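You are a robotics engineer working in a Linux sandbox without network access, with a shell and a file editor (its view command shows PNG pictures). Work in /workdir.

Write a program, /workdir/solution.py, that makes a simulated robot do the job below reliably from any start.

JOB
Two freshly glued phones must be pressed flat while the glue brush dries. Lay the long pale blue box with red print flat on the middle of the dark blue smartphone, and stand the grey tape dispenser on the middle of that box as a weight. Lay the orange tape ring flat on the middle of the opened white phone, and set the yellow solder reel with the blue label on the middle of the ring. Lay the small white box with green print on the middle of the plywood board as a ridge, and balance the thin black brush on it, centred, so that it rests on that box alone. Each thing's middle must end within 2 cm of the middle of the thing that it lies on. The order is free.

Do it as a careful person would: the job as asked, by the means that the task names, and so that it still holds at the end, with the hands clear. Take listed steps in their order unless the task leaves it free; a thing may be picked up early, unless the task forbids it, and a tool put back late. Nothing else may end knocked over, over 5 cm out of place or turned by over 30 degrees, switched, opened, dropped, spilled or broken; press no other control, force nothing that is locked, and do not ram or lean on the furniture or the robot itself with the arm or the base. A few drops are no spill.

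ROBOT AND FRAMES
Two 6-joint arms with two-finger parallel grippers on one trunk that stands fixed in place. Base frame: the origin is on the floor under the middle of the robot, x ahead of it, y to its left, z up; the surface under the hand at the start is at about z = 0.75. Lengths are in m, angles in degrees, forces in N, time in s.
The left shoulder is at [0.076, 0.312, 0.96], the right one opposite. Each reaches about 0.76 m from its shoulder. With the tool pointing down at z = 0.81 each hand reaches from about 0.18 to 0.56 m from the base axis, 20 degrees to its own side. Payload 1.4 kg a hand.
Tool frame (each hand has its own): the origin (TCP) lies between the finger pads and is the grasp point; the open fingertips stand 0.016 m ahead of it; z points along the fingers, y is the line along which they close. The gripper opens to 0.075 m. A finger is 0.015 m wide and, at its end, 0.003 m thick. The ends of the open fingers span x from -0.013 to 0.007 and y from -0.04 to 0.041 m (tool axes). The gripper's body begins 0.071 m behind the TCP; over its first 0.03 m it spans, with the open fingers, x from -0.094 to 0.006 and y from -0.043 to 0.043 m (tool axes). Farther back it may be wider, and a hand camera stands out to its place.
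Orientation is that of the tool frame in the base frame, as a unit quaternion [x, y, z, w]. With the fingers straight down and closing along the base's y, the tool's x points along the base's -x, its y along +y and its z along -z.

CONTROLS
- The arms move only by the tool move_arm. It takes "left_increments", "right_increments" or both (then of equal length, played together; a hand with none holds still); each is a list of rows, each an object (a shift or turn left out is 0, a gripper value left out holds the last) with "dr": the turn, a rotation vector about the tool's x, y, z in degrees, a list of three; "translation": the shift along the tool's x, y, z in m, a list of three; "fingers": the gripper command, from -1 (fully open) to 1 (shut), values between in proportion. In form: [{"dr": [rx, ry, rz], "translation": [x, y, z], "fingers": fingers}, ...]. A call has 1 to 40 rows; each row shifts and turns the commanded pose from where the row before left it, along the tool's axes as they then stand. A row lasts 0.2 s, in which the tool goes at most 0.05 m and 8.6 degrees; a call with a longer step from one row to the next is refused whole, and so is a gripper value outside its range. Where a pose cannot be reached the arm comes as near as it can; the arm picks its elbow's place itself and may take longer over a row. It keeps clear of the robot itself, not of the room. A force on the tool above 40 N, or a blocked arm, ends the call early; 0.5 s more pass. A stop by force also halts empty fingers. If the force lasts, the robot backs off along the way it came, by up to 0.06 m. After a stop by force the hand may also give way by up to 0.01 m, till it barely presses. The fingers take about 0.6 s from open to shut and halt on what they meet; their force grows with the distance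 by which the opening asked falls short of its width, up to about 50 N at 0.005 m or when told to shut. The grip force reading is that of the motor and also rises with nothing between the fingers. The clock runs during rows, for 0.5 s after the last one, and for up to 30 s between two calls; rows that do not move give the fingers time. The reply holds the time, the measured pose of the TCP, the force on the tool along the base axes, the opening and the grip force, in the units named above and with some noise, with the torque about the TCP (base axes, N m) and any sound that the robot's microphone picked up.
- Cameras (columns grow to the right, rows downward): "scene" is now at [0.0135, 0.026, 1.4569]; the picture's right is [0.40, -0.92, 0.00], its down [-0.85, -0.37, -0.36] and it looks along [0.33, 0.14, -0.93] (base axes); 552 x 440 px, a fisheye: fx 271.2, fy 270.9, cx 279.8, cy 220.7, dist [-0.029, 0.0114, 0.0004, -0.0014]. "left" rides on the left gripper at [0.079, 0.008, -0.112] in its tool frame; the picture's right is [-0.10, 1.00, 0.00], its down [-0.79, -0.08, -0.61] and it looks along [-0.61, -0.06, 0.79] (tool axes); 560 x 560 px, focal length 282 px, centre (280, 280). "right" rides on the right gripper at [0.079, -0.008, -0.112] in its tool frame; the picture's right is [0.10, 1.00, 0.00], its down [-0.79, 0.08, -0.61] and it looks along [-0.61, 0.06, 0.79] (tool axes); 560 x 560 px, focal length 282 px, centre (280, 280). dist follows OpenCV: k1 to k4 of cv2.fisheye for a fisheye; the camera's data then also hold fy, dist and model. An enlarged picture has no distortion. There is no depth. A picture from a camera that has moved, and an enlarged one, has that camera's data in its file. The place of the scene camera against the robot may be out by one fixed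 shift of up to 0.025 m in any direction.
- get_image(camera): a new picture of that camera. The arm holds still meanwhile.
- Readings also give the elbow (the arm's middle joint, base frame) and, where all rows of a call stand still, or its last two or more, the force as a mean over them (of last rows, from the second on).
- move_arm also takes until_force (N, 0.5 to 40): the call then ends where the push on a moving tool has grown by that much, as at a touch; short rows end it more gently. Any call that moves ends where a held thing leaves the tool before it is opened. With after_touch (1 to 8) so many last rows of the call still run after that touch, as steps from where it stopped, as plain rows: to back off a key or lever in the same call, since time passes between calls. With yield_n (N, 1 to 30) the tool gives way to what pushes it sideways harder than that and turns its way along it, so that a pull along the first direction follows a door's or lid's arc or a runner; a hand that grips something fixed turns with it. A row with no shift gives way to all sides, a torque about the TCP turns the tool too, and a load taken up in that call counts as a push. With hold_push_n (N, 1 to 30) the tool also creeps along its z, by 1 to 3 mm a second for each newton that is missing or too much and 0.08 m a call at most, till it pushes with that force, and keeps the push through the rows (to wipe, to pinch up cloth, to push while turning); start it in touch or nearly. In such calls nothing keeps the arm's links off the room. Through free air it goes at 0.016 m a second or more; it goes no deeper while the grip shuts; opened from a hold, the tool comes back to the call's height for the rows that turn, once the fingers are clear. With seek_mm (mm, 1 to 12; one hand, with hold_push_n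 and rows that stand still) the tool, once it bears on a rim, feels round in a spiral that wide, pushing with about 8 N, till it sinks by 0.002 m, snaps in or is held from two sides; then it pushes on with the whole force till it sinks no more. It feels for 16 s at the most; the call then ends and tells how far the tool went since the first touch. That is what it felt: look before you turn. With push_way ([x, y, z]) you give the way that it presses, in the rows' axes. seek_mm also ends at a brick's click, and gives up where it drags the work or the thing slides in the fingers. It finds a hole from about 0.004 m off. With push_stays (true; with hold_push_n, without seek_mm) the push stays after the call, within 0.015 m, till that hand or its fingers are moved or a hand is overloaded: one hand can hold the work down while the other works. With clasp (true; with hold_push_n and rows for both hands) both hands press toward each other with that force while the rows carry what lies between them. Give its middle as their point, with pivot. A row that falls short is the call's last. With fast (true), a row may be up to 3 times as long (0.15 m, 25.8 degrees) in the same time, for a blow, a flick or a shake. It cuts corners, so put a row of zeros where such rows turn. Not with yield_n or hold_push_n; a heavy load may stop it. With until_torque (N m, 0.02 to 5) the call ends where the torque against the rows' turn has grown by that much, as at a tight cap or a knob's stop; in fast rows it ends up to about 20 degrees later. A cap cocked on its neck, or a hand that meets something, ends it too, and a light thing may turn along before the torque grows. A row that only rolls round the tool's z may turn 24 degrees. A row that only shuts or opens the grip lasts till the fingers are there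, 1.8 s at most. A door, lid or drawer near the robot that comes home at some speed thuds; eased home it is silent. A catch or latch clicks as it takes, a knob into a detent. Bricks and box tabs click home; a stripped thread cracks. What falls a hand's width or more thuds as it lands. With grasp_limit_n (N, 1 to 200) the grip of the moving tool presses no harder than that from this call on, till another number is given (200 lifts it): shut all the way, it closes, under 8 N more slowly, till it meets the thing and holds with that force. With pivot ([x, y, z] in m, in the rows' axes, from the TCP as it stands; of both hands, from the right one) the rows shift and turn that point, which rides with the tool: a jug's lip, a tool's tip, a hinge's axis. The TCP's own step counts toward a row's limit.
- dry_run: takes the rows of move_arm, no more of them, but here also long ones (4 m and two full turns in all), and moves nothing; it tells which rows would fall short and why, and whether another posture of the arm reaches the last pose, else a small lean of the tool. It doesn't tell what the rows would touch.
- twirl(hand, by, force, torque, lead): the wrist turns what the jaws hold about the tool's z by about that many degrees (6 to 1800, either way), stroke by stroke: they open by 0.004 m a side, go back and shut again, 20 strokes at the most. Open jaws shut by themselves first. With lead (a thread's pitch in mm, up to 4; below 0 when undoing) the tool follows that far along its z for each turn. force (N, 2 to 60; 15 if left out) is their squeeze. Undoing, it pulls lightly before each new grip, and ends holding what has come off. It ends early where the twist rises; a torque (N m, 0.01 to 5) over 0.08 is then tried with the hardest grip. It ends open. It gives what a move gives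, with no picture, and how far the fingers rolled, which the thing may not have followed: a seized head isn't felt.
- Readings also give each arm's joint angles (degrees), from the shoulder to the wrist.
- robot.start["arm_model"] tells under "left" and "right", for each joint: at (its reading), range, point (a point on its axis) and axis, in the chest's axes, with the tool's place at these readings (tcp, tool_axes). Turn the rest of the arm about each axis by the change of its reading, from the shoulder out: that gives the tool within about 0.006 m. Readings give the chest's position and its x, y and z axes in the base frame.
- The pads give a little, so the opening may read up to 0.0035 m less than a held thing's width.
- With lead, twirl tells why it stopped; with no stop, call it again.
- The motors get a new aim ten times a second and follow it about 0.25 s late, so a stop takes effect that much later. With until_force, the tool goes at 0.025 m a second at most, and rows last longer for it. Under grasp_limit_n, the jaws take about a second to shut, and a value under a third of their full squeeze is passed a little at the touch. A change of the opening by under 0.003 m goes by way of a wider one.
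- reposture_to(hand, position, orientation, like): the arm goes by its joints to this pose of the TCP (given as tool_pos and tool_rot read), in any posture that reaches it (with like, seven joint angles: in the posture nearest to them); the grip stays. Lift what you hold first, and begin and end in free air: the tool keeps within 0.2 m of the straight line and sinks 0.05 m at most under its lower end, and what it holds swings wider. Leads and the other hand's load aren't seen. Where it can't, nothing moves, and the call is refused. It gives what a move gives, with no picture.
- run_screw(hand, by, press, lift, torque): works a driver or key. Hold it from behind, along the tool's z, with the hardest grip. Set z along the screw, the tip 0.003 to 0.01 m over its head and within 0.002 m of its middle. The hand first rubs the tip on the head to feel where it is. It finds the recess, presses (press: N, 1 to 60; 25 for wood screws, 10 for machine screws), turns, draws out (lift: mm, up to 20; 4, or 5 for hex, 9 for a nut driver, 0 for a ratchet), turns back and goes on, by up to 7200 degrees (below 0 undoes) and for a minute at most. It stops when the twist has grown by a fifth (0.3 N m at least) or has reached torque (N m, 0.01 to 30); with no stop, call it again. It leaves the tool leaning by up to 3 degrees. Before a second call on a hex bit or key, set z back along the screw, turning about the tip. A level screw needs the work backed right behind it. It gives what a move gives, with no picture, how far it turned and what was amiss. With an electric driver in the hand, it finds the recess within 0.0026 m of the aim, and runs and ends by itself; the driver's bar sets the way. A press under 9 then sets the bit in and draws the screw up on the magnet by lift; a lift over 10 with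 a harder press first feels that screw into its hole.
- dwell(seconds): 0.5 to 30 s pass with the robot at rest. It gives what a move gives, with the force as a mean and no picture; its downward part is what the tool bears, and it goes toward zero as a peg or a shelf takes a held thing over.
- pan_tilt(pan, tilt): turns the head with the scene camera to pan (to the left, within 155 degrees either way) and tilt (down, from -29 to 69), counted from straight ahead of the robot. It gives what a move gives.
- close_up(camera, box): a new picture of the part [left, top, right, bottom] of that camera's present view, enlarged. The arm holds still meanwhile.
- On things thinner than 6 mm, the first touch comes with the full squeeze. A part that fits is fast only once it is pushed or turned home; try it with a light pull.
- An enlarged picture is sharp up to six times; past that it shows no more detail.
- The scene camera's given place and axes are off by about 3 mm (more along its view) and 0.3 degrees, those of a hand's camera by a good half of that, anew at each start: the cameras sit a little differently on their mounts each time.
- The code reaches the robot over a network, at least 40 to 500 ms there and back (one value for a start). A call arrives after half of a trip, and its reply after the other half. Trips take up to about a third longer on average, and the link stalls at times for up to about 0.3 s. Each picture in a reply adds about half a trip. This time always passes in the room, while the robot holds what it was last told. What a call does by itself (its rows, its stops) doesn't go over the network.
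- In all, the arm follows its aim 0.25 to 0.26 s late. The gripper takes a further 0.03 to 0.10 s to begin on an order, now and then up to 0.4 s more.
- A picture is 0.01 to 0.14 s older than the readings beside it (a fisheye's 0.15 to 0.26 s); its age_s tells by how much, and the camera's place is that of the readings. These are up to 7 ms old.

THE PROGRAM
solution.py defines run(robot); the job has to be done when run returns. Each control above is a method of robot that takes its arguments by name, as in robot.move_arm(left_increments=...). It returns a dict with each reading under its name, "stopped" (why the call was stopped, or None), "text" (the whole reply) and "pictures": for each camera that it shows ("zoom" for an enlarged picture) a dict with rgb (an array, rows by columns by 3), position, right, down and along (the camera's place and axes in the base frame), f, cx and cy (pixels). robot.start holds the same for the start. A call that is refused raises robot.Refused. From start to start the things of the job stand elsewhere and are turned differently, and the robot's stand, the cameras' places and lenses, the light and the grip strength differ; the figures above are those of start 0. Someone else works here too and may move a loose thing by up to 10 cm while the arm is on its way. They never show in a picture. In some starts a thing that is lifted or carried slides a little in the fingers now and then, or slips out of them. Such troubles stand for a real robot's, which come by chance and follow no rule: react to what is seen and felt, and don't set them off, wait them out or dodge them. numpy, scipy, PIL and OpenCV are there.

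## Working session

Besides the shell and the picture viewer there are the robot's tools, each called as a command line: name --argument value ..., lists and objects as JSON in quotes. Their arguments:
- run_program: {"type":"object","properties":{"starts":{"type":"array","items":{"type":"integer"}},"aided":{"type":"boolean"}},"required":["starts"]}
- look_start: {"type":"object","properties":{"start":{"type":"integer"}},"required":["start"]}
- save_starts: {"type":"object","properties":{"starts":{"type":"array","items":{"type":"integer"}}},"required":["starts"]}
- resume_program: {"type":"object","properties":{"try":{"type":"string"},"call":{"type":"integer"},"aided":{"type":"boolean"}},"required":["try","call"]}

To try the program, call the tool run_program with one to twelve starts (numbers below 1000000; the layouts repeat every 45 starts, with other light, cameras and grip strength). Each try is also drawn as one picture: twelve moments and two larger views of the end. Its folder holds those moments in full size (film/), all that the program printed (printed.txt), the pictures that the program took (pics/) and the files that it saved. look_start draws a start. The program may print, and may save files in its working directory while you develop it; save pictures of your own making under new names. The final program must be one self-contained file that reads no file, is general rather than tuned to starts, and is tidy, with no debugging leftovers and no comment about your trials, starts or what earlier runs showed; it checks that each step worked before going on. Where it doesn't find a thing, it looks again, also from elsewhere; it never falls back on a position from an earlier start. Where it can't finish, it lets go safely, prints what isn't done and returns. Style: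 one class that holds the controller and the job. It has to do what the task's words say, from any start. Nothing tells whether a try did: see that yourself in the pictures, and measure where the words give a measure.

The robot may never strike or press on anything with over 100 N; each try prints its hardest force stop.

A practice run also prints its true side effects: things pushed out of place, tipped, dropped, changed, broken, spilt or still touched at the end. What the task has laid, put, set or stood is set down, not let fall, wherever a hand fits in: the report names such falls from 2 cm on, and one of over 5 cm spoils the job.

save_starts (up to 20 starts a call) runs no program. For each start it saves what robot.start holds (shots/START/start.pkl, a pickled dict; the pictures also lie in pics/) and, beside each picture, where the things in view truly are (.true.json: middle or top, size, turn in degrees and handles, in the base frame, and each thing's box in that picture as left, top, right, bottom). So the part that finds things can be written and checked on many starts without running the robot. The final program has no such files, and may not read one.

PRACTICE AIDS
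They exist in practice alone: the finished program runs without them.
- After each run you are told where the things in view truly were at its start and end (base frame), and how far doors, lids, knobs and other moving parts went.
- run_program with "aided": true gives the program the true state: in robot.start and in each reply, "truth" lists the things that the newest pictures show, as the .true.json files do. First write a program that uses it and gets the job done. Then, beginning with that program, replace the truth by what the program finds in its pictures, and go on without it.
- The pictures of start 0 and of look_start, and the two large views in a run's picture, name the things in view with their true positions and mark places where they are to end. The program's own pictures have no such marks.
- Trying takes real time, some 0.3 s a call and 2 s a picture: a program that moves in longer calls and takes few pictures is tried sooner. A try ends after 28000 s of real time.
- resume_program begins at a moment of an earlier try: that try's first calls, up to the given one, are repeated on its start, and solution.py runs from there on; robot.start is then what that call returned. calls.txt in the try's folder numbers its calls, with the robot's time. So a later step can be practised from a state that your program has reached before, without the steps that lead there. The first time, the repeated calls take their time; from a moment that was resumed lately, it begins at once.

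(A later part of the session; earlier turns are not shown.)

```bash
cd /workdir && ls -la . dev && cat dev/build.sh && wc -l dev/main.py && ls runs | tail -20
```

```text
.:
total 100
drwxr-xr-x  9 agent agent  4096 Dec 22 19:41 .
drwxr-xr-x 22 root  root   4096 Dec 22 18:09 ..
drwxr-xr-x  2 agent agent  4096 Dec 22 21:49 __pycache__
drwxr-xr-x  2 agent agent  4096 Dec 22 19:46 cache
drwxr-xr-x  2 agent agent  4096 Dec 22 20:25 dev
drwxr-xr-x  2 agent agent  4096 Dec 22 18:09 pics
drwxr-xr-x 55 agent agent  4096 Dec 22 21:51 runs
drwxr-xr-x 52 agent agent  4096 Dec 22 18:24 shots
-rw-r--r--  1 agent agent 64706 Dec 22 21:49 solution.py
drwxr-xr-x  3 agent agent  4096 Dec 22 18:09 start0

dev:
total 3852
drwxr-xr-x 2 agent agent    4096 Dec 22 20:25 .
drwxr-xr-x 9 agent agent    4096 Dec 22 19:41 ..
-rw-r--r-- 1 agent agent    1360 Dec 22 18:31 base.py
-rwxr-xr-x 1 agent agent     339 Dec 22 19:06 build.sh
-rw-r--r-- 1 agent agent    1322 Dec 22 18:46 cache.py
-rw-r--r-- 1 agent agent    1436 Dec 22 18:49 cal.pkl
-rw-r--r-- 1 agent agent    2700 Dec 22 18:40 col.py
-rw-r--r-- 1 agent agent    1906 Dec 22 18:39 data.py
-rw-r--r-- 1 agent agent    5315 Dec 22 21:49 dbg.py
-rw-r--r-- 1 agent agent     312 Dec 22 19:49 ed.py
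-rw-r--r-- 1 agent agent    1264 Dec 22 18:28 kin.py
-rw-r--r-- 1 agent agent 1988574 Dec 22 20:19 m.png
-rw-r--r-- 1 agent agent 1622422 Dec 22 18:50 m2.png
-rw-r--r-- 1 agent agent   58614 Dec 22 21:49 main.py
-rw-r--r-- 1 agent agent   50854 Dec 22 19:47 main_v1.py
-rw-r--r-- 1 agent agent   59064 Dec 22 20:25 main_v2.py
-rw-r--r-- 1 agent agent    2323 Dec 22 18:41 meas.py
-rw-r--r-- 1 agent agent    1219 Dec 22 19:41 mkviews.py
-rw-r--r-- 1 agent agent    3211 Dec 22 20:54 mock.py
-rw-r--r-- 1 agent agent     586 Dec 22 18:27 mont.py
-rw-r--r-- 1 agent agent    1713 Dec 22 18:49 ov.py
-rw-r--r-- 1 agent agent   16851 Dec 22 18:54 p1.py
-rw-r--r-- 1 agent agent    1408 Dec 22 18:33 reg.py
-rw-r--r-- 1 agent agent    3518 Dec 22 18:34 reg2.py
-rw-r--r-- 1 agent agent    3627 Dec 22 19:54 rep.py
-rw-r--r-- 1 agent agent    1309 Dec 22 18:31 t1.py
-rw-r--r-- 1 agent agent     796 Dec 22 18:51 t2.py
-rw-r--r-- 1 agent agent     345 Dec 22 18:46 t3.py
-rw-r--r-- 1 agent agent     676 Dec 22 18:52 t4.py
-rw-r--r-- 1 agent agent    1600 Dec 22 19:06 t5.py
-rw-r--r-- 1 agent agent     448 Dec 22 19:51 t6.py
-rw-r--r-- 1 agent agent     723 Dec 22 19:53 t7.py
-rw-r--r-- 1 agent agent    1359 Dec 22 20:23 t8.py
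-rw-r--r-- 1 agent agent     567 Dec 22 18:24 tab.py
-rw-r--r-- 1 agent agent     731 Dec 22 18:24 tab2.py
-rw-r--r-- 1 agent agent    2025 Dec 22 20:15 x_pull.py
-rw-r--r-- 1 agent agent     820 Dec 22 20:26 x_ring.py
#!/bin/bash
cd /workdir
if [ "$1" = final ]; then cp dev/main.py solution.py; else
python3 - "$@" <<'PY'
import sys
s=open('dev/main.py').read(); s=s[:s.rindex('def run(robot):')]+open('dev/dbg.py').read()
for f in sys.argv[1:]: s+='\n'+open(f).read()
open('solution.py','w').write(s)
PY
fi
python3 -m py_compile solution.py && echo built
1072 dev/main.py
013_start8
014_start1
014_start12
014_start13
015_start0
015_start41
015_start6
016_start0
016_start41
016_start6
016_start8
017_start0
017_start32
017_start34
017_start41
017_start45
018_start0
018_start135
018_start45
018_start90
```

```bash
cd /workdir && sed -n 1,420p dev/main.py
```

```text
"""Weigh down two freshly glued phones and balance the glue brush on a ridge.

The head camera maps the table top from above and finds the things on it by their shape and
colours. The arms' own readings are off by degrees, so each hand learns its true pose by matching
its camera's picture with that map. The things are then carried one by one, and the table is
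looked over again after each, until every thing lies on the middle of the one it belongs on.

A thing's place is [x, y, height of its underside, yaw]. A hand's pose is [x, y, z, heading, tilt,
bank]: the fingers close across the heading, lean toward it by the tilt and to its left by the bank.
"""
import itertools

import cv2
import numpy as np
from scipy.optimize import least_squares
from scipy.spatial.transform import Rotation

# What goes on what, in the preferred order.
JOB = {"ring": "white phone", "reel": "ring", "white box": "board", "brush": "white box",
       "blue box": "smartphone", "dispenser": "blue box"}

# The map shows the table's plane at 1 mm a pixel, with x upward and y to the left.
TABLE = 0.75
MAP_CORNER = np.array([0.92, 0.64])
MAP_SHAPE = (800, 1260)
PIXEL = 0.001
TILES_X, TILES_Y = ((0.22, 0.5), (0.5, 0.86)), ((-0.19, 0.19), (-0.52, -0.19), (0.19, 0.56))
MEAN_COLOUR = np.array([138, 100, 90], np.float32)
# Matching a hand's picture with the map: coarseness, half a patch and its reach in pixels, tolerance.
STAGES = ((2, 12, 26, 0.002), (1, 16, 14, 0.001), (1, 14, 4, 0.0006))

# Ranges of brightness, of (R - G) / (R + G + B), of (G - B) / (R + G + B) and, if it matters, of grain.
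COLOURS = {
    "white": ((135, 999), (-0.06, 0.04), (-0.06, 0.045)),
    "pale": ((95, 999), (-0.06, 0.055), (-0.06, 0.085)),
    "grey": ((45, 235), (-0.04, 0.055), (-0.04, 0.035)),
    "black": ((24, 108), (-0.035, 0.04), (-0.035, 0.022), (-1, 0.13)),
    "bristles": ((45, 999), (-0.015, 0.07), (0.012, 0.1), (0.18, 9)),
    "red": ((0, 190), (0.17, 1), (-0.09, 0.06)),
    "green": ((50, 215), (-1, -0.02), (0.085, 1)),
    "navy": ((15, 150), (-0.15, 0.03), (-1, -0.04)),
    "blue": ((55, 235), (-1, -0.015), (-1, -0.035)),
    "yellow": ((45, 230), (-0.02, 0.15), (0.11, 1)),
    "orange": ((30, 210), (0.17, 0.5), (0.125, 1)),
    "amber": ((70, 235), (0.055, 0.5), (0.055, 1)),
    "cream": ((135, 999), (-0.05, 0.075), (0.02, 0.17)),
    "brown": ((55, 140), (0.12, 0.23), (0.05, 0.12)),
}

# Sizes in mm, in the thing's own axes (x along it, z up from its underside).
# paint: (colour, share of the region that shows it, region); a region is a block
#   (x0, x1, y0, y1, z0, z1) or a band round the axis (r0, r1, z0, z1).
# lines: further sharp edges, as (x, y, z) corners; circles: the like, as (r, z).
# walls: the height of its upright sides, where that is not its whole height.
THINGS = {
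    "dispenser": dict(
        size=(150, 58, 72), walls=0,
        paint=[("cream", 0.7, (-48, -12, -6, 6, 67, 71)), ("cream", 0.85, (10, 60, -6, 6, 58, 63)),
               ("grey", 0.8, (68, 73, 13, 25, 52, 53)), ("grey", 0.8, (68, 73, -25, -13, 52, 53)),
               ("grey", 0.55, (-70, 60, -26, 26, 5, 25))],
        lines=[[(-72, 27 * s, 24), (-60, 27 * s, 42), (-35, 27 * s, 52), (20, 27 * s, 33), (40, 27 * s, 34),
                (56, 27 * s, 53), (74, 27 * s, 53)] for s in (-1, 1)]
        + [[(-53, 9.5 * s, 62), (-40, 9.5 * s, 70), (-24, 9.5 * s, 72), (70, 9.5 * s, 55)] for s in (-1, 1)]
        + [[(75, -25, 53), (75, 25, 53)]]),
    "reel": dict(
        size=(52, 52, 26), round=True, circles=[(23, 26)],
        paint=[("blue", 0.65, (8, 21, 26, 26)), ("yellow", 0.7, (24, 25, 26, 26)),
               ("white", 0.75, (-16, -8, -12, 12, 26, 26))]),
    "blue box": dict(
        size=(120, 50, 24), lines=[[(-58, -18, 24), (58, -18, 24)]],
        paint=[("white", 0.75, (-57, -2, -14, 23, 24, 24)), ("white", 0.95, (2, 22, -14, 23, 24, 24)),
               ("red", 0.9, (29, 46, 0, 12, 24, 24)), ("red", 0.6, (-50, -31, 1, 10, 24, 24))]),
    "white box": dict(
        size=(100, 40, 30), lines=[[(-48, -15, 30), (48, -15, 30)]],
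        paint=[("white", 0.7, (-47, -2, -12, 18, 30, 30)), ("white", 0.95, (2, 18, -12, 18, 30, 30)),
               ("green", 0.9, (24, 38, 0, 9, 30, 30)), ("green", 0.7, (-45, 45, -19, -16, 30, 30))]),
    "smartphone": dict(
        size=(158, 76, 9), walls=7,
        paint=[("navy", 0.9, (-73, 0, -32, 32, 9, 9)), ("navy", 0.9, (0, 73, -32, 32, 9, 9))]),
    "white phone": dict(
        size=(142, 72, 7),
        paint=[("grey", 0.85, (-56, 0, -20, 20, 6, 6)), ("grey", 0.85, (18, 36, -20, 20, 6, 6)),
               ("amber", 0.5, (10, 15, -22, 4, 6, 6)), ("not amber", 0.85, (42, 65, -28, 28, 5, 5)),
               ("pale", 0.8, (-62, 62, 34.5, 35.5, 6, 6)), ("pale", 0.8, (-62, 62, -35.5, -34.5, 6, 6))]),
    "board": dict(
        size=(266, 108, 9),
        paint=[("brown", 0.85, (-126, -30, -48, 48, 9, 9)), ("brown", 0.85, (30, 126, -48, 48, 9, 9))]),
    "ring": dict(
        size=(52, 52, 12), round=True, circles=[(17.5, 12)],
        paint=[("amber", 0.85, (19, 25, 12, 12)), ("orange", 0.35, (26, 26, 2, 9)),
               ("orange", 0.3, (17.5, 17.5, 2, 9))]),
    "brush": dict(
        size=(140, 10, 16), walls=5,
        paint=[("black", 0.9, (-27, 20, -2, 2, 3, 5)), ("black", 0.9, (20, 67, -2, 2, 3, 5)),
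               ("bristles", 0.9, (-66, -37, -3, 3, 12, 16)),
               ("not black", 0.7, (-30, 70, 9, 13, 3, 3)), ("not black", 0.7, (-30, 70, -13, -9, 3, 3))]),
}
# Matches (colours + 1.5 edges) at which a thing is still there, newly found, and beyond doubt.
STILL_THERE, FOUND, CERTAIN = 1.05, 1.3, 1.45

# How things are gripped, in mm, degrees and N. width: what lies between the fingers; tips: heights of
# the fingertips over the underside, best first; shifts: distances from the middle, along the thing;
# rim: the distance from the middle, across it; tilt, bank: the most; cost: of choosing this grip.
# A ring too far for the usual grip is pinched by its wall; one farther still is first hooked nearer.
USUAL = dict(shifts=(0,), rim=0, squeeze=20, tilt=45, bank=0, weight=0, cost=0)
GRIPS = (
    dict(USUAL, name="ring", width=52, opening=72, tips=(3,)),
    dict(USUAL, name="ring", width=10, opening=25, tips=(0,), rim=20, bank=33, cost=0.6),
    dict(USUAL, name="ring", width=0, opening=0, tips=(9,), rim=9, bank=57, cost=4),
    dict(USUAL, name="reel", width=52, opening=72, tips=(3,), squeeze=25, weight=1),
    dict(USUAL, name="white box", width=40, opening=60, tips=(6, 12), shifts=(0, -18, 18), tilt=40),
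    dict(USUAL, name="brush", width=10, opening=30, tips=(0,), shifts=(0, 15, 30), tilt=40),
    dict(USUAL, name="blue box", width=50, opening=70, tips=(5, 11), shifts=(0, -20, 20)),
    dict(USUAL, name="dispenser", width=58, opening=75, tips=(13, 18), squeeze=200, weight=6),
)
# A thing's best yaw on its support, in degrees, and how much that matters.
TURNS = {"brush": (90, 1), "blue box": (0, 0.6), "dispenser": (0, 1)}
# The miss, in mm, beyond which a thing is worth placing again.
NEAR = {"ring": 9, "reel": 8, "white box": 9, "brush": 9, "blue box": 9, "dispenser": 13}
REEL_TAIL = 0.007  # the reel's loose wire end shifts its middle off its axis

# The arms: where they swivel, and their links from the shoulder to the fingers.
ARM_BASES = {"left": np.array([0.06, 0.3, 0.96]), "right": np.array([0.06, -0.3, 0.96])}
SHOULDER_OUT, UPPER_ARM, FOREARM, ELBOW_OFFSET, WRIST_LINK = 0.02, 0.264, 0.2522, np.radians(13.76), 0.074
WRIST_TO_TCP = np.array([0.044, 0, 0.1663])
DOWN = np.diag([-1.0, 1.0, -1.0])
SAG = 0.002  # how far a stretched arm sinks, and draws in, for each newton that it bears
PARKED = {"left": np.array([0.22, 0.48, 1.0, 0.5, 0, 0]), "right": np.array([0.24, -0.36, 1.0, -0.2, 0, 0])}
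SEARCH_POSES = ((0.38, 0.9), (0.38, 0.1), (0.38, -0.6), (0.52, -0.45), (0.52, 0.15))  # distance, heading (left arm)
RIGHTMOST = -0.49  # for a wrist; a wall stands at the table's right end

# The gripper in its own axes. A finger's sections, as (z, front x, back x, thickness).
FINGER = ((0.016, 0.007, -0.008, 0.003), (0.0, 0.009, -0.014, 0.008), (-0.02, 0.011, -0.027, 0.015),
          (-0.04, 0.013, -0.041, 0.024), (-0.062, 0.015, -0.056, 0.034))
FINGERTIP = np.array([0.003, 0, 0.016])
WIDEST = 0.075
RAIL_ROW = 372  # a hand's picture shows only the gripper from this row on


class PhonePress:
    """The controller and the job."""

    def __init__(self, robot):
        self.robot = robot
        self.state = robot.start
        self.places = {}
        self.homes = {}
        self.errors = {hand: np.zeros(6) for hand in ARM_BASES}
        self.registered_at = {}
        self.working = None
        self.held = None
        self.tile_boxes = []
        self.camera_drop = 0.0
        self.table_view = None
        self.table_detail = {}
        self.tries = dict.fromkeys(JOB, 0)
        self.placings = dict.fromkeys(JOB, 0)
        self.searches = 0

    # ------------------------------------------------------------------ geometry

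    @staticmethod
    def turn(yaw):
        return Rotation.from_euler("z", yaw).as_matrix()

    @staticmethod
    def way(heading):
        return np.stack([np.cos(heading), np.sin(heading)], -1)

    @staticmethod
    def wrap(angle):
        return (angle + np.pi) % (2 * np.pi) - np.pi

    @staticmethod
    def size(name):
        return np.array(THINGS[name]["size"]) / 1000

    def top(self, name):
        return self.places[name][2] + self.size(name)[2]

    def put(self, points, place):
        """Points of a thing's own frame, in the base frame."""
        return points @ self.turn(place[3]).T + place[:3]

    @staticmethod
    def circle(radius, z, count=40):
        angles = np.linspace(0, 2 * np.pi, count + 1)
        return np.c_[radius * np.cos(angles), radius * np.sin(angles), np.full(count + 1, z)]

    def outline(self, name, z):
        """The closed outline of a thing's footprint, at a height of its own frame."""
        a, b = self.size(name)[:2] / 2
        if THINGS[name].get("round"):
            return self.circle(a, z)
        return np.array([(a, b, z), (-a, b, z), (-a, -b, z), (a, -b, z), (a, b, z)])

    def hull(self, name, grown):
        """Points that enclose a thing where it is, with a margin."""
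        if THINGS[name].get("walls") == 0:
            upper = np.concatenate(THINGS[name]["lines"]) / 1000
        else:
            upper = self.outline(name, self.size(name)[2])
        points = np.r_[self.outline(name, 0), upper][:, None] + self.circle(grown, 0, 8)
        return self.put(points.reshape(-1, 3), self.places[name])

    def covers(self, name, point):
        """Whether a thing's footprint holds the point."""
        outline = self.put(self.outline(name, 0), self.places[name])[:, :2].astype(np.float32)
        return cv2.pointPolygonTest(outline, (float(point[0]), float(point[1])), False) > 0

    def load(self, name):
        """The things that lie over this one, highest first."""
        over = [other for other, place in self.places.items()
                if other != name and place[2] > self.top(name) - 0.002 and self.covers(name, place)]
        return sorted(over, key=self.top, reverse=True)

    def carrier(self, place):
        """The thing on which something in this place lies, or None."""
        return next((name for name in self.places
                     if abs(self.top(name) - place[2]) < 0.002 and self.covers(name, place)), None)

    # ------------------------------------------------------------------ pictures

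    @staticmethod
    def camera_axes(picture):
        return np.array([picture["right"], picture["down"], picture["along"]])

    def project(self, picture, points):
        x, y, z = self.camera_axes(picture) @ (np.asarray(points) - picture["position"]).T
        if "dist" in picture:
            off = np.hypot(x, y) + 1e-9
            angle = np.arctan2(off, z)
            z = off / (angle * np.polyval([*picture["dist"][::-1], 1], angle ** 2))
        return np.c_[picture["cx"] + picture["f"] * x / z, picture["cy"] + picture["f"] * y / z]

    def sights(self, picture, pixels):
        """The unit lines of sight through pixels of a picture without distortion."""
        rays = np.c_[pixels - (picture["cx"], picture["cy"]), np.full(len(pixels), picture["f"])]
        return rays @ self.camera_axes(picture) / np.linalg.norm(rays, axis=1, keepdims=True)

    @staticmethod
    def along_sight(eye, points, z):
        """Where the lines of sight through the points meet a height."""
        return eye + (points - eye) * (eye[2] - z) / np.maximum(eye[2] - points[..., 2:3], 0.002)

    def on_map(self, eye, points):
        """The rows and columns of the map in which points appear from the eye."""
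        return (MAP_CORNER - self.along_sight(eye, points, TABLE)[..., :2]) / PIXEL

    @staticmethod
    def fill(image, columns_rows, value):
        cv2.fillConvexPoly(image, cv2.convexHull(np.round(columns_rows).astype(np.int32, order="C")), value)

    @staticmethod
    def lens(picture):
        return np.array([[picture["f"], 0, picture["cx"] - 0.5], [0, picture["f"], picture["cy"] - 0.5], [0, 0, 1]])

    def flatten(self, picture):
        """A picture laid on the table's plane, and the part of the map that it shows."""
        plane = np.array([[0, -PIXEL, MAP_CORNER[0]], [-PIXEL, 0, MAP_CORNER[1]], [0, 0, TABLE]])
        plane[:, 2] -= picture["position"]
        warp = self.lens(picture) @ self.camera_axes(picture) @ plane
        free = picture.get("free", np.ones(picture["rgb"].shape[:2], np.uint8))
        rgb, shown = (cv2.warpPerspective(image, warp, MAP_SHAPE[::-1], flags=cv2.INTER_LINEAR | cv2.WARP_INVERSE_MAP)
                      for image in (picture["rgb"], free))
        rows, columns = np.ogrid[:MAP_SHAPE[0], :MAP_SHAPE[1]]
        ahead = warp[2, 0] * columns + warp[2, 1] * rows + warp[2, 2] > 0
        return rgb.astype(np.float32), (cv2.erode(shown, np.ones((5, 5), np.uint8)) > 0) & ahead

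    def mosaic(self, tiles):
        """The head's enlarged pictures joined into one view, evened out in exposure and colour."""
        tiles = [dict(tile, position=np.subtract(tile["position"], (0, 0, self.camera_drop))) for tile in tiles]
        rgb, shown = self.flatten(tiles[0])
        for tile in tiles[1:]:
            part, new = self.flatten(tile)
            rgb[new & ~shown] = part[new & ~shown] * rgb[new & shown].mean(0) / part[new & shown].mean(0)
            shown |= new
        rgb *= MEAN_COLOUR / rgb[100:600, 170:1090].mean((0, 1))
        return self.make_view(rgb, shown, tiles[0]["position"])

    @staticmethod
    def make_view(rgb, shown, eye):
        """What the finders work on: colour coordinates, grain and the direction of edges."""
        red, green, blue = cv2.split(rgb)
        total = red + green + blue + 10
        smooth = cv2.GaussianBlur(np.log(rgb + 25), (0, 0), 0.8)
        down, right = (cv2.Sobel(smooth, cv2.CV_32F, *way, scale=1 / 8) for way in ((0, 1), (1, 0)))
        dd, rr, dr = ((a * b) @ np.ones(3, np.float32) for a, b in ((down, down), (right, right), (down, right)))
        scale = np.sqrt(dd + rr + 1e-6) * (np.sqrt(dd + rr) + 0.15)
        level = np.log(total + 35)
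        grain = np.sqrt(np.abs(cv2.blur(level ** 2, (4, 4)) - cv2.blur(level, (4, 4)) ** 2))
        return dict(rgb=rgb, shown=shown, eye=eye, edges=((dd - rr) / scale, 2 * dr / scale), colours={},
                    tones=(total / 3, (red - green) / total, (green - blue) / total, grain))

    def colour(self, view, name):
        """How well each pixel of a view fits a colour, from 0 to 1."""
        if name.startswith("not "):
            return 1 - self.colour(view, name[4:])
        if name not in view["colours"]:
            fits = [np.minimum(tone - low, high - tone) / soft + 0.5
                    for tone, (low, high), soft in zip(view["tones"], COLOURS[name], (24, 0.025, 0.025, 0.08))]
            view["colours"][name] = np.minimum.reduce(fits).clip(0, 1) * view["shown"]
        return view["colours"][name]

    def bare(self, shown, eye, names):
        """The part of what is shown that the named things leave free, seen from the eye."""
        free = shown.astype(np.float32)
        for name in names:
            self.fill(free, self.on_map(eye, self.hull(name, 0.005))[:, ::-1], 0)
        return free

    # ------------------------------------------------------------------ finding things

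    @staticmethod
    def region_points(region):
        """Points spread evenly through a region of THINGS."""
        spread = np.random.default_rng(0).random((120, 3))
        if len(region) == 6:
            return (region[::2] + spread * np.subtract(region[1::2], region[::2])) / 1000
        radius, z = (region[::2] + spread[:, :2] * np.subtract(region[1::2], region[::2])).T
        angle = np.linspace(0, 2 * np.pi, len(spread), endpoint=False)
        return np.c_[radius * np.cos(angle), radius * np.sin(angle), z] / 1000

    def edge_points(self, name, place, eye):
        """Points on those edges of a thing that face the eye, and the edges' directions."""
        thing = THINGS[name]
        lines = [np.array(line) / 1000 for line in thing.get("lines", [])]
        lines += [self.circle(r / 1000, z / 1000) for r, z in thing.get("circles", [])]
        walls = thing.get("walls", thing["size"][2]) / 1000
        if walls:
            lines.append(self.outline(name, walls))
        own_eye = (eye - place[:3]) @ self.turn(place[3])
        foot = self.outline(name, 0)
        lines += [np.array([a, b]) for a, b in zip(foot, foot[1:]) if np.cross(b - a, own_eye - a)[2] < 0]
        points, ways = [], []
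        for line in lines:
            for a, b in zip(line, line[1:]):
                count = max(1, round(np.linalg.norm(b - a) / 0.004))
                points += [a + (b - a) * (i + 0.5) / count for i in range(count)]
                ways += [(b - a) / np.linalg.norm(b - a)] * count
        return np.array(points), np.array(ways)

    def sample(self, view, images, points, places):
        """The images' values at a thing's points (columns), for many places of it (rows)."""
        cos, sin = np.cos(places[:, 3:]), np.sin(places[:, 3:])
        x, y, z = points.T
        spots = np.stack([cos * x - sin * y, sin * x + cos * y, z + 0 * cos], -1) + places[:, None, :3]
        spots = np.ascontiguousarray(self.on_map(view["eye"], spots)[..., ::-1], np.float32)
        return [cv2.remap(image, spots, None, cv2.INTER_LINEAR) for image in images]

    def match(self, view, name, places, free):
        """How well a thing's colours and edges are seen at places near each other, and how much of it."""
        paints = []
        for colour, share, region in THINGS[name]["paint"]:
            fits, seen = self.sample(view, (self.colour(view, colour), free), self.region_points(region), places)
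            doubt = 0.1 * seen.shape[1] * (1 - seen.mean(1)) + 1e-6
            paints.append(((fits * seen).sum(1) / share + 0.7 * doubt) / (seen.sum(1) + doubt))
        paints = np.minimum(paints, 1)
        middle = places.mean(0)
        points, ways = self.edge_points(name, middle, view["eye"])
        start, end = (self.on_map(view["eye"], self.put(p, middle)) for p in (points, points + 0.001 * ways))
        angle = 2 * np.arctan2(*(end - start).T[::-1])
        first, second, seen = self.sample(view, (*view["edges"], free), points, places)
        edges = -((first * np.cos(angle) + second * np.sin(angle)) * seen).sum(1) / (seen.sum(1) + 5)
        return (paints.min(0) + paints.mean(0)) / 2 + 1.5 * edges, seen.mean(1)

    def fit(self, view, name, guess, steps=(0.002, 0.0005)):
        """The match of a thing at its best place near a guess, the share of it in view, and that place."""
        level = guess[2] + max(0.002, self.size(name)[2] - 0.008)
        hiding = [other for other in self.places if other != name and self.top(other) > level]
        free = self.bare(view["shown"], view["eye"], hiding)
        grid = np.mgrid[-4:5, -4:5, 0:1, -3:4].reshape(4, -1).T
        lever = 0.01 if THINGS[name].get("round") else 0.4 * self.size(name)[0]
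        for step in steps:
            places = guess + grid * (step, step, 0, step / lever)
            scores, seen = self.match(view, name, places, free)
            best = np.argmax(scores - step * np.linalg.norm(grid, axis=1))
            guess = places[best]
        return scores[best], seen[best], guess

    def guesses(self, view, name, around):
        """The places where a view shows a thing's colours best; near a given place, if there is one."""
        coarse, layers, eye = 3, [], view["eye"]
        shape = (MAP_SHAPE[1] // coarse, MAP_SHAPE[0] // coarse)
        below_eye = self.on_map(eye, eye * (1, 1, 0))
        foot = TABLE if around is None else around[2]
        free = self.bare(view["shown"], eye, [self.held["name"]] if self.held else [])
        for colour, share, region in THINGS[name]["paint"]:
            points = self.region_points(region)
            zoom = (eye[2] - TABLE) / max(eye[2] - foot - points[:, 2].mean(), 0.01)
            warp = np.c_[np.eye(2) * coarse * zoom, below_eye[::-1] * (1 - zoom)]
            fits = cv2.blur(np.where(free > 0, self.colour(view, colour) / share, np.float32(0.4)), (coarse, coarse))
            layers.append((points, cv2.warpAffine(fits, warp, shape, flags=cv2.INTER_LINEAR | cv2.WARP_INVERSE_MAP)))
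        half = int(self.size(name)[0] * 0.6 / PIXEL / coarse) + 1
        yaws = np.radians(np.arange(0, 360, 30 if THINGS[name].get("round") else 5))
        scores = []
        for yaw in yaws:
            shares = []
            for points, layer in layers:
                kernel = np.zeros((2 * half + 1,) * 2, np.float32)
                cells = (half - (points @ self.turn(yaw).T)[:, :2] / PIXEL / coarse).round().astype(int)
                np.add.at(kernel, tuple(cells.T), 1 / len(cells))
                shares.append(cv2.filter2D(layer, -1, kernel, borderType=cv2.BORDER_CONSTANT))
            scores.append(np.min(shares, 0).clip(0, 1) + np.mean(np.clip(shares, 0, 1.3), 0))
        best, turns = np.max(scores, 0), np.argmax(scores, 0)
        spots = MAP_CORNER - np.indices(best.shape).transpose(1, 2, 0) * coarse * PIXEL
        if around is not None:
            best[np.linalg.norm(spots - around[:2], axis=2) > 0.14] = 0
        for _ in range(10):
            cell = np.unravel_index(best.argmax(), best.shape)
            yield self.resting(name, np.array([*spots[cell], foot, yaws[turns[cell]]]), eye)
            best[np.linalg.norm(spots - spots[cell], axis=2) < 0.014] = 0

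    def resting(self, name, place, eye):
        """A thing's place moved along the line of sight until it rests on what is there."""
        rise = self.size(name)[2] / 2
        middle = place[:3] + (0, 0, rise)
        above = self.load(name) if name in self.places else []
        for other in sorted(self.places, key=self.top, reverse=True):
            spot = self.along_sight(eye, middle, self.top(other) + rise)
```

```bash
cd /workdir && sed -n 420,760p dev/main.py
```

```text
            spot = self.along_sight(eye, middle, self.top(other) + rise)
            if name in JOB and other not in (name, "brush", *above) and self.covers(other, spot):
                return np.r_[spot[:2], self.top(other), place[3]]
        return np.r_[self.along_sight(eye, middle, TABLE + rise)[:2], TABLE, place[3]]

    def track(self, view, name):
        """Whether a view shows a thing, or hides too much to tell.

        Its place follows the head's view of the whole thing; any other view must show a clear move.
        """
        known = self.places[name]
        staying, seen, _ = self.fit(view, name, known, (0.0005,))
        score, _, place = self.fit(view, name, known)
        hidden = seen < 0.35
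        if hidden:
            staying = score = STILL_THERE
        if score < CERTAIN and not (hidden and view is self.table_view):
            far_score, far_place = self.search(view, name, known)
            if far_score > max(CERTAIN if hidden else FOUND, score + 0.05):
                score, place = far_score, far_place
        if score > STILL_THERE and (score > staying + 0.25 or view is self.table_view and seen > 0.85):
            self.places[name] = place
        return score >= STILL_THERE

    def search(self, view, name, around=None):
        """The best match for a thing in a view, and its place; less so where it would lie on a stranger."""
        strangers = set(self.places) - {name, JOB.get(name), "board", *(self.load(name) if name in self.places else [])}
        found = []
        for guess in self.guesses(view, name, around):
            score, seen, place = self.fit(view, name, guess)
            astray = place[2] > TABLE + 0.001 and self.carrier(place) in strangers
            found.append((score * (seen > 0.35) - 0.15 * astray, place))
        return max(found, key=lambda pair: pair[0])

    def find_missing(self, view):
        for name in THINGS:
            if name not in self.places:
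                score, place = self.search(view, name)
                if score > FOUND:
                    self.places[name] = place
                    self.homes.setdefault(name, place)

    def head_tiles(self):
        return [self.robot.close_up(camera="scene", box=box)["pictures"]["zoom"] for box in self.tile_boxes]

    def set_up_head(self):
        """Aim the head at the table, and correct its camera's height by the things' known sizes."""
        self.state = self.robot.pan_tilt(pan=0, tilt=55)
        scene = self.robot.get_image(camera="scene")["pictures"]["scene"]
        for ys in TILES_Y:
            for xs in TILES_X:
                corners = self.project(scene, [(x, y, TABLE) for x in xs for y in ys])
                self.tile_boxes.append([int(v) for v in np.r_[corners.min(0), corners.max(0) + 1]])
        tiles = self.head_tiles()
        view = self.mosaic(tiles)
        self.find_missing(view)
        drops = np.linspace(-0.035, 0.035, 15)
        scores = -(drops / 0.1) ** 2
        for name in {"board", "blue box", "white box"} & set(self.places):
            place = self.places[name]
            for i, drop in enumerate(drops):
                raised = np.r_[self.along_sight(view["eye"], place[:3], place[2] + drop), place[3]]
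                scores[i] += self.fit(view, name, raised, (0.0007, 0.0003))[0] * self.size(name)[0] / 0.25
        self.camera_drop = np.average(drops, weights=np.exp((scores - scores.max()) / 0.02))
        for place in self.places.values():
            place[:2] = self.along_sight(view["eye"], place[:3], place[2] + self.camera_drop)[:2]
        return tiles

    def survey(self, tiles):
        """Bring the map and the places of all things up to date."""
        view = self.table_view = self.mosaic(tiles)
        for name in sorted(self.places, key=self.top, reverse=True):
            if not self.track(view, name):
                del self.places[name]
        self.find_missing(view)
        view["bare"] = self.bare(view["shown"], view["eye"], self.places)
        self.table_detail = {coarse: self.detail(view["rgb"], view["bare"], coarse) for coarse in (1, 2)}

    # ------------------------------------------------------------------ where a hand truly is

    @staticmethod
    def detail(rgb, free, coarse):
        """The table's fine pattern without the lighting, where it is free."""
        small = (MAP_SHAPE[1] // coarse, MAP_SHAPE[0] // coarse)
        level = np.log(cv2.resize(rgb, small, interpolation=cv2.INTER_AREA) + 12)
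        free = cv2.resize(free, small, interpolation=cv2.INTER_AREA)
        mean = cv2.GaussianBlur(level * free[..., None], (0, 0), 8 / coarse)
        mean /= cv2.GaussianBlur(free, (0, 0), 8 / coarse)[..., None] + 1e-3
        return (cv2.GaussianBlur(level, (0, 0), 0.8) - mean) * free[..., None], free

    def corrected(self, picture, hand, error):
        """A hand's picture with its camera turned about the TCP and shifted by an error of the readings."""
        twist, tcp = Rotation.from_rotvec(error[:3]), self.reading(hand)[0]
        axes = {key: twist.apply(np.array(picture[key])) for key in ("right", "down", "along")}
        return dict(picture, position=tcp + twist.apply(picture["position"] - tcp) + error[3:], **axes)

    def landmarks(self, picture, coarse, half, reach):
        """Patches of the table in a hand's picture: their pixels, and where the map has them."""
        rgb, shown = self.flatten(picture)
        eye = picture["position"]
        detail, free = self.detail(rgb, self.bare(shown, eye, self.places), coarse)
        known, known_free = self.table_detail[coarse]
        rays = self.sights(picture, np.mgrid[10:560:18, 10:RAIL_ROW:18].reshape(2, -1).T)
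        cells = self.on_map(eye, eye + 0.1 * rays[rays[:, 2] < -0.32]) / coarse
        spacing, wide, pairs = round(0.7 * half), half + reach, []
        for i, j in np.unique((cells / spacing).round().astype(int), axis=0) * spacing:
            patch = np.s_[i - half:i + half + 1, j - half:j + half + 1]
            if not (wide <= i < free.shape[0] - wide and wide <= j < free.shape[1] - wide):
                continue
            if free[patch].mean() < 0.8 or known_free[patch].mean() < 0.5:
                continue
            scores = cv2.matchTemplate(known[i - wide:i + wide + 1, j - wide:j + wide + 1], detail[patch],
                                       cv2.TM_CCOEFF_NORMED)
            a, b = np.unravel_index(scores.argmax(), scores.shape)
            if scores[a, b] > 0.5 and 0 < a < 2 * reach and 0 < b < 2 * reach:
                fine = [(low - high) / (2 * (low - 2 * peak + high) - 1e-9)
                        for low, peak, high in (scores[a - 1:a + 2, b], scores[a, b - 1:b + 2])]
                pairs.append([(i, j), (i + a + fine[0] - reach, j + b + fine[1] - reach)])
        spots = MAP_CORNER - (np.reshape(pairs, (-1, 2, 2)) * coarse + (coarse - 1) / 2) * PIXEL
        seen, mapped = (np.c_[spots[:, k], np.full(len(spots), TABLE)] for k in (0, 1))
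        return self.project(picture, seen), mapped

    def register(self, picture, hand, stages):
        """The error of a hand's readings that makes its picture fit the map, after how many landmarks agree."""
        error = before = self.errors[hand]

        def misses(error, pixels, mapped):
            moved = self.corrected(picture, hand, error)
            eye = moved["position"]
            return (self.along_sight(eye, eye + self.sights(moved, pixels), TABLE) - mapped)[:, :2]

        for coarse, half, reach, tolerance in stages:
            pixels, mapped = self.landmarks(self.corrected(picture, hand, error), coarse, half, reach)
            if len(pixels) < 8:
                continue
            agreed, _, _, kept = cv2.solvePnPRansac(mapped, pixels - 0.5, self.lens(picture), None, iterationsCount=400,
                                                    reprojectionError=3000 * tolerance, flags=cv2.SOLVEPNP_AP3P)
            if agreed and len(kept) >= 7:
                pair = pixels[kept[:, 0]], mapped[kept[:, 0]]
                error = least_squares(
                    lambda e: np.r_[misses(e, *pair).ravel() / tolerance, (e - before) / ([0.06] * 3 + [0.015] * 3)],
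                    error, loss="soft_l1", x_scale=0.02).x
        fitting = (np.linalg.norm(misses(error, pixels, mapped), axis=1) < 0.0015).sum()
        return fitting * (fitting > len(pixels) / 2), error

    def hand_picture(self, hand):
        """A picture from a hand's camera, with the gripper masked."""
        picture = dict(self.robot.get_image(camera=hand)["pictures"][hand])
        picture["rgb"] = cv2.GaussianBlur(picture["rgb"], (0, 0), 0.7)
        picture["free"] = free = np.ones(picture["rgb"].shape[:2], np.uint8)
        free[RAIL_ROW:] = 0
        tcp, axes = self.reading(hand)
        for finger in self.fingers(self.width(hand)):
            corners = self.project(picture, tcp + finger @ axes.T)
            self.fill(free, (corners[:, None] + self.circle(9, 0, 8)[:, :2]).reshape(-1, 2), 0)
        return picture

    def look(self, hand):
        """Learn a hand's true pose from its camera, from higher up if need be, and give its view of the table."""
        for _ in range(3):
            picture = self.hand_picture(hand)
            agreeing, error = max((self.register(picture, hand, stages) for stages in (STAGES, STAGES[1:])),
                                  key=lambda found: found[0])
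            if agreeing >= 14:
                self.errors[hand] = error
                self.registered_at[hand] = self.pose(hand)
            if hand in self.registered_at and self.gap(self.pose(hand), self.registered_at[hand]) < 0.1:
                break
            self.go(hand, self.moved(hand, self.pose(hand), 0.04, -0.015), 0.01)
        else:
            raise RuntimeError(f"the {hand} hand's picture does not fit the map")
        self.follow_held()
        picture = self.corrected(picture, hand, self.errors[hand])
        rgb, shown = self.flatten(picture)
        eye = picture["position"]
        rows, columns = np.ogrid[:MAP_SHAPE[0], :MAP_SHAPE[1]]
        row, column = self.on_map(eye, eye * (1, 1, 0))
        near = np.hypot(rows - row, columns - column) * PIXEL < 3 * (eye[2] - TABLE)
        both = near & (self.bare(shown, eye, self.places) * self.table_view["bare"] > 0)
        if both.any():
            rgb *= np.median((self.table_view["rgb"][both] + 1) / (rgb[both] + 1), axis=0)
        return self.make_view(rgb, shown, eye)

    # ------------------------------------------------------------------ the arms

    def reading(self, hand):
        return np.array(self.state[f"{hand}_tool_pos"]), Rotation.from_quat(self.state[f"{hand}_tool_rot"]).as_matrix()

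    def width(self, hand):
        return self.state[f"{hand}_grip_width"]

    @staticmethod
    def axes(poses):
        """The tool's axes at a pose, or at many."""
        return Rotation.from_euler("ZXY", poses[..., [3, 5, 4]] * (1, 1, -1)).as_matrix() @ DOWN

    @staticmethod
    def outward(hand, poses):
        """The headings from an arm's base to places or poses."""
        return np.arctan2(poses[..., 1] - ARM_BASES[hand][1], poses[..., 0] - ARM_BASES[hand][0])

    def unwound(self, hand, poses):
        """The poses with their headings counted as the wrist rolls, from straight out."""
        out, poses = self.outward(hand, poses), poses.copy()
        poses[..., 3] = out + self.wrap(poses[..., 3] - out)
        return poses

    def pose(self, hand):
        """A hand's true pose."""
        tcp, axes = self.reading(hand)
        turned = Rotation.from_rotvec(self.errors[hand][:3]) * Rotation.from_matrix(axes @ DOWN)
        heading, bank, nod = turned.as_euler("ZXY")
        return self.unwound(hand, np.r_[tcp + self.errors[hand][3:], heading, -nod, bank])

    def as_read(self, hand, poses):
        """What the readings show when a hand is truly at these poses."""
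        error = self.errors[hand]
        return poses[..., :3] - error[3:], Rotation.from_rotvec(-error[:3]).as_matrix() @ self.axes(poses)

    def slack(self, hand, poses):
        """How far poses lie within an arm's reach: 1 is ample, below 0 is out of reach."""
        tcp, axes = self.as_read(hand, poses)
        x, y, z = (tcp - axes @ WRIST_TO_TCP - ARM_BASES[hand]).T
        own = self.turn(-np.arctan2(y, x)) @ axes
        lean, side = np.arctan2(own[:, 0, 2], -own[:, 2, 2]), np.arcsin(own[:, 1, 2].clip(-1, 1))
        roll = np.arctan2(-own[:, 1, 0], own[:, 1, 1])
        out, up = np.hypot(x, y) - WRIST_LINK * np.sin(lean) - SHOULDER_OUT, z + WRIST_LINK * np.cos(lean)
        stretch = np.hypot(out, up)
        bend = np.arccos(np.clip((stretch ** 2 - UPPER_ARM ** 2 - FOREARM ** 2) / (2 * UPPER_ARM * FOREARM), -1, 1))
        shoulder = np.arctan2(out, up) - np.arctan2(FOREARM * np.sin(bend), UPPER_ARM + FOREARM * np.cos(bend))
        pitch = np.pi - lean - shoulder - bend - ELBOW_OFFSET
        joints = np.radians([86, 86, 115]) - np.abs(np.c_[pitch, side, roll])
        to_wall = ARM_BASES[hand][1] + y - RIGHTMOST
        return np.c_[joints / 0.2, (0.512 - stretch) / 0.02, (out - 0.09) / 0.05, to_wall / 0.05].min(1)

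    def command(self, hand, rows, **options):
        self.state = self.robot.move_arm(**{f"{hand}_increments": rows}, **options)
        self.follow_held()
        if self.state["stopped"]:
            raise RuntimeError(f"the {hand} arm stopped: {self.state['stopped']}")

    def step_to(self, hand, poses, pace):
        """One call that takes a hand through the poses, by at most `pace` a row."""
        tcp, axes = self.reading(hand)
        rows = []
        for next_tcp, next_axes in zip(*self.as_read(hand, poses)):
            twist = Rotation.from_matrix(axes.T @ next_axes).as_rotvec()
            count = int(max(np.linalg.norm(next_tcp - tcp) / pace, np.linalg.norm(twist) / 0.13)) + 1
            for _ in range(count):
                shift = axes.T @ (next_tcp - tcp) / count
                rows.append({"translation": shift.tolist(), "dr": np.degrees(twist / count).tolist()})
                axes = axes @ Rotation.from_rotvec(twist / count).as_matrix()
            tcp = next_tcp
        for first in range(0, len(rows), 40):
            self.command(hand, rows[first:first + 40])

    def go(self, hand, goal, within=0.004, pace=0.025):
        """Move a hand straight to a pose, in stages that each make up for the soft joints' lag."""
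        start, goal = self.pose(hand), self.unwound(hand, goal)
        stages = int(max(np.linalg.norm((goal - start)[:3]) / (6 * pace), abs(goal - start)[3] / 0.9)) + 1
        for poses in np.split(np.linspace(start, goal, 3 * stages + 1)[1:], stages):
            self.step_to(hand, poses, pace)
        for _ in range(3):
            if self.gap(self.pose(hand), goal) < within:
                break
            self.step_to(hand, goal[None], pace)

    def gap(self, pose, other):
        """How far two poses are apart, with a turn counted as its swing at 4 cm."""
        return max(np.linalg.norm((pose - other)[:3]), 0.04 * np.abs(self.wrap(pose - other)[3:]).max())

    def moved(self, hand, poses, up=0.0, out=0.0):
        """Poses shifted upward, and outward from an arm's base."""
        poses = poses.copy()
        poses[..., :2] += out * self.way(self.outward(hand, poses))
        poses[..., 2] += up
        return poses

    def set_fingers(self, hand, opening, **options):
        self.command(hand, [{"fingers": 1 - 2 * opening / WIDEST}, {}], **options)

    # ------------------------------------------------------------------ keeping clear

    @staticmethod
    def fingers(opening):
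        """Points on the two fingers, in the tool's axes."""
        return [np.array([(x, side * (opening / 2 + y), z) for z, front, back, thick in FINGER
                          for x in (front, back) for y in (0, thick)]) for side in (-1, 1)]

    def gripper_points(self, opening):
        """Points on the whole gripper; those of its body and camera with a margin."""
        body = np.mgrid[-0.1:0.012:5j, -0.05:0.05:5j, -0.17:-0.065:3j].reshape(3, -1).T
        camera = np.mgrid[0.045:0.097:3j, -0.026:0.026:3j, -0.13:-0.096:2j].reshape(3, -1).T
        return np.concatenate([*self.fingers(opening), body, camera])

    def heights(self, grown, without):
        """A map of how high the things stand."""
        slices = []
        for name in set(self.places) - {without}:
            hull = self.hull(name, grown)
            levels = np.unique(hull[:, 2])
            slices += [(high, hull[hull[:, 2] >= low, :2]) for low, high in zip(levels, levels[1:])]
        heights = np.full(MAP_SHAPE, TABLE, np.float32)
        for height, points in sorted(slices, key=lambda piece: piece[0]):
            self.fill(heights, ((MAP_CORNER - points) / PIXEL)[:, ::-1], height)
        return heights

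    @staticmethod
    def height_at(heights, spots):
        cells = ((MAP_CORNER - spots[..., :2]) / PIXEL).astype(int).clip(0, np.subtract(MAP_SHAPE, 1))
        return heights[cells[..., 0], cells[..., 1]]

    def headroom(self, poses, points, heights):
        """The least height of tool points over the things, at each pose."""
        spots = poses[:, None, :3] + points @ self.axes(poses).transpose(0, 2, 1)
        return (spots[..., 2] - self.height_at(heights, spots)).min(1)

    def travel(self, hand, goal, within=0.004):
        """Take a hand to a pose, over or round the things between, as low as is safe."""
        start, goal = self.pose(hand), self.unwound(hand, goal)
        name = self.held["name"] if self.held else None
        points = self.gripper_points(self.width(hand))
        if name:
            a, b = self.size(name)[:2] / 2
            underside = self.put(np.mgrid[-a:a:7j, -b:b:3j, 0:0:1j].reshape(3, -1).T, self.places[name])
            points = np.r_[points, (underside - start[:3]) @ self.axes(start)]
        heights = self.heights(0.012, name)
        far = np.linalg.norm((goal - start)[:2])
        margin = np.interp(far, (0.02, 0.15), (0.006, 0.018 if name else 0.035))
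        aside = self.way(np.arctan2(*(goal - start)[1::-1]) + np.pi / 2)
        routes = []
        for detour in (0, -0.05, 0.05, -0.1, 0.1) if name and far > 0.1 else (0,):
            via = (start + goal) / 2 + np.r_[aside * detour, 0, 0, 0, 0]
            path = np.r_[np.linspace(start, via, 15), np.linspace(via, goal, 15)]
            lacking = margin - self.headroom(path, points, heights)
            level = (path[:, 2] + lacking).max() if lacking.max() > 0.003 else TABLE
            path[:, 2] = np.maximum(path[:, 2], level)
            cost = level + 0.2 * abs(detour) + (self.slack(hand, path).min() < 0)
            routes.append((cost, path[[0, 15, -1] if detour else [0, -1]]))
        pace = 0.025 if name else 0.04
        for corner in min(routes, key=lambda route: route[0])[1]:
```

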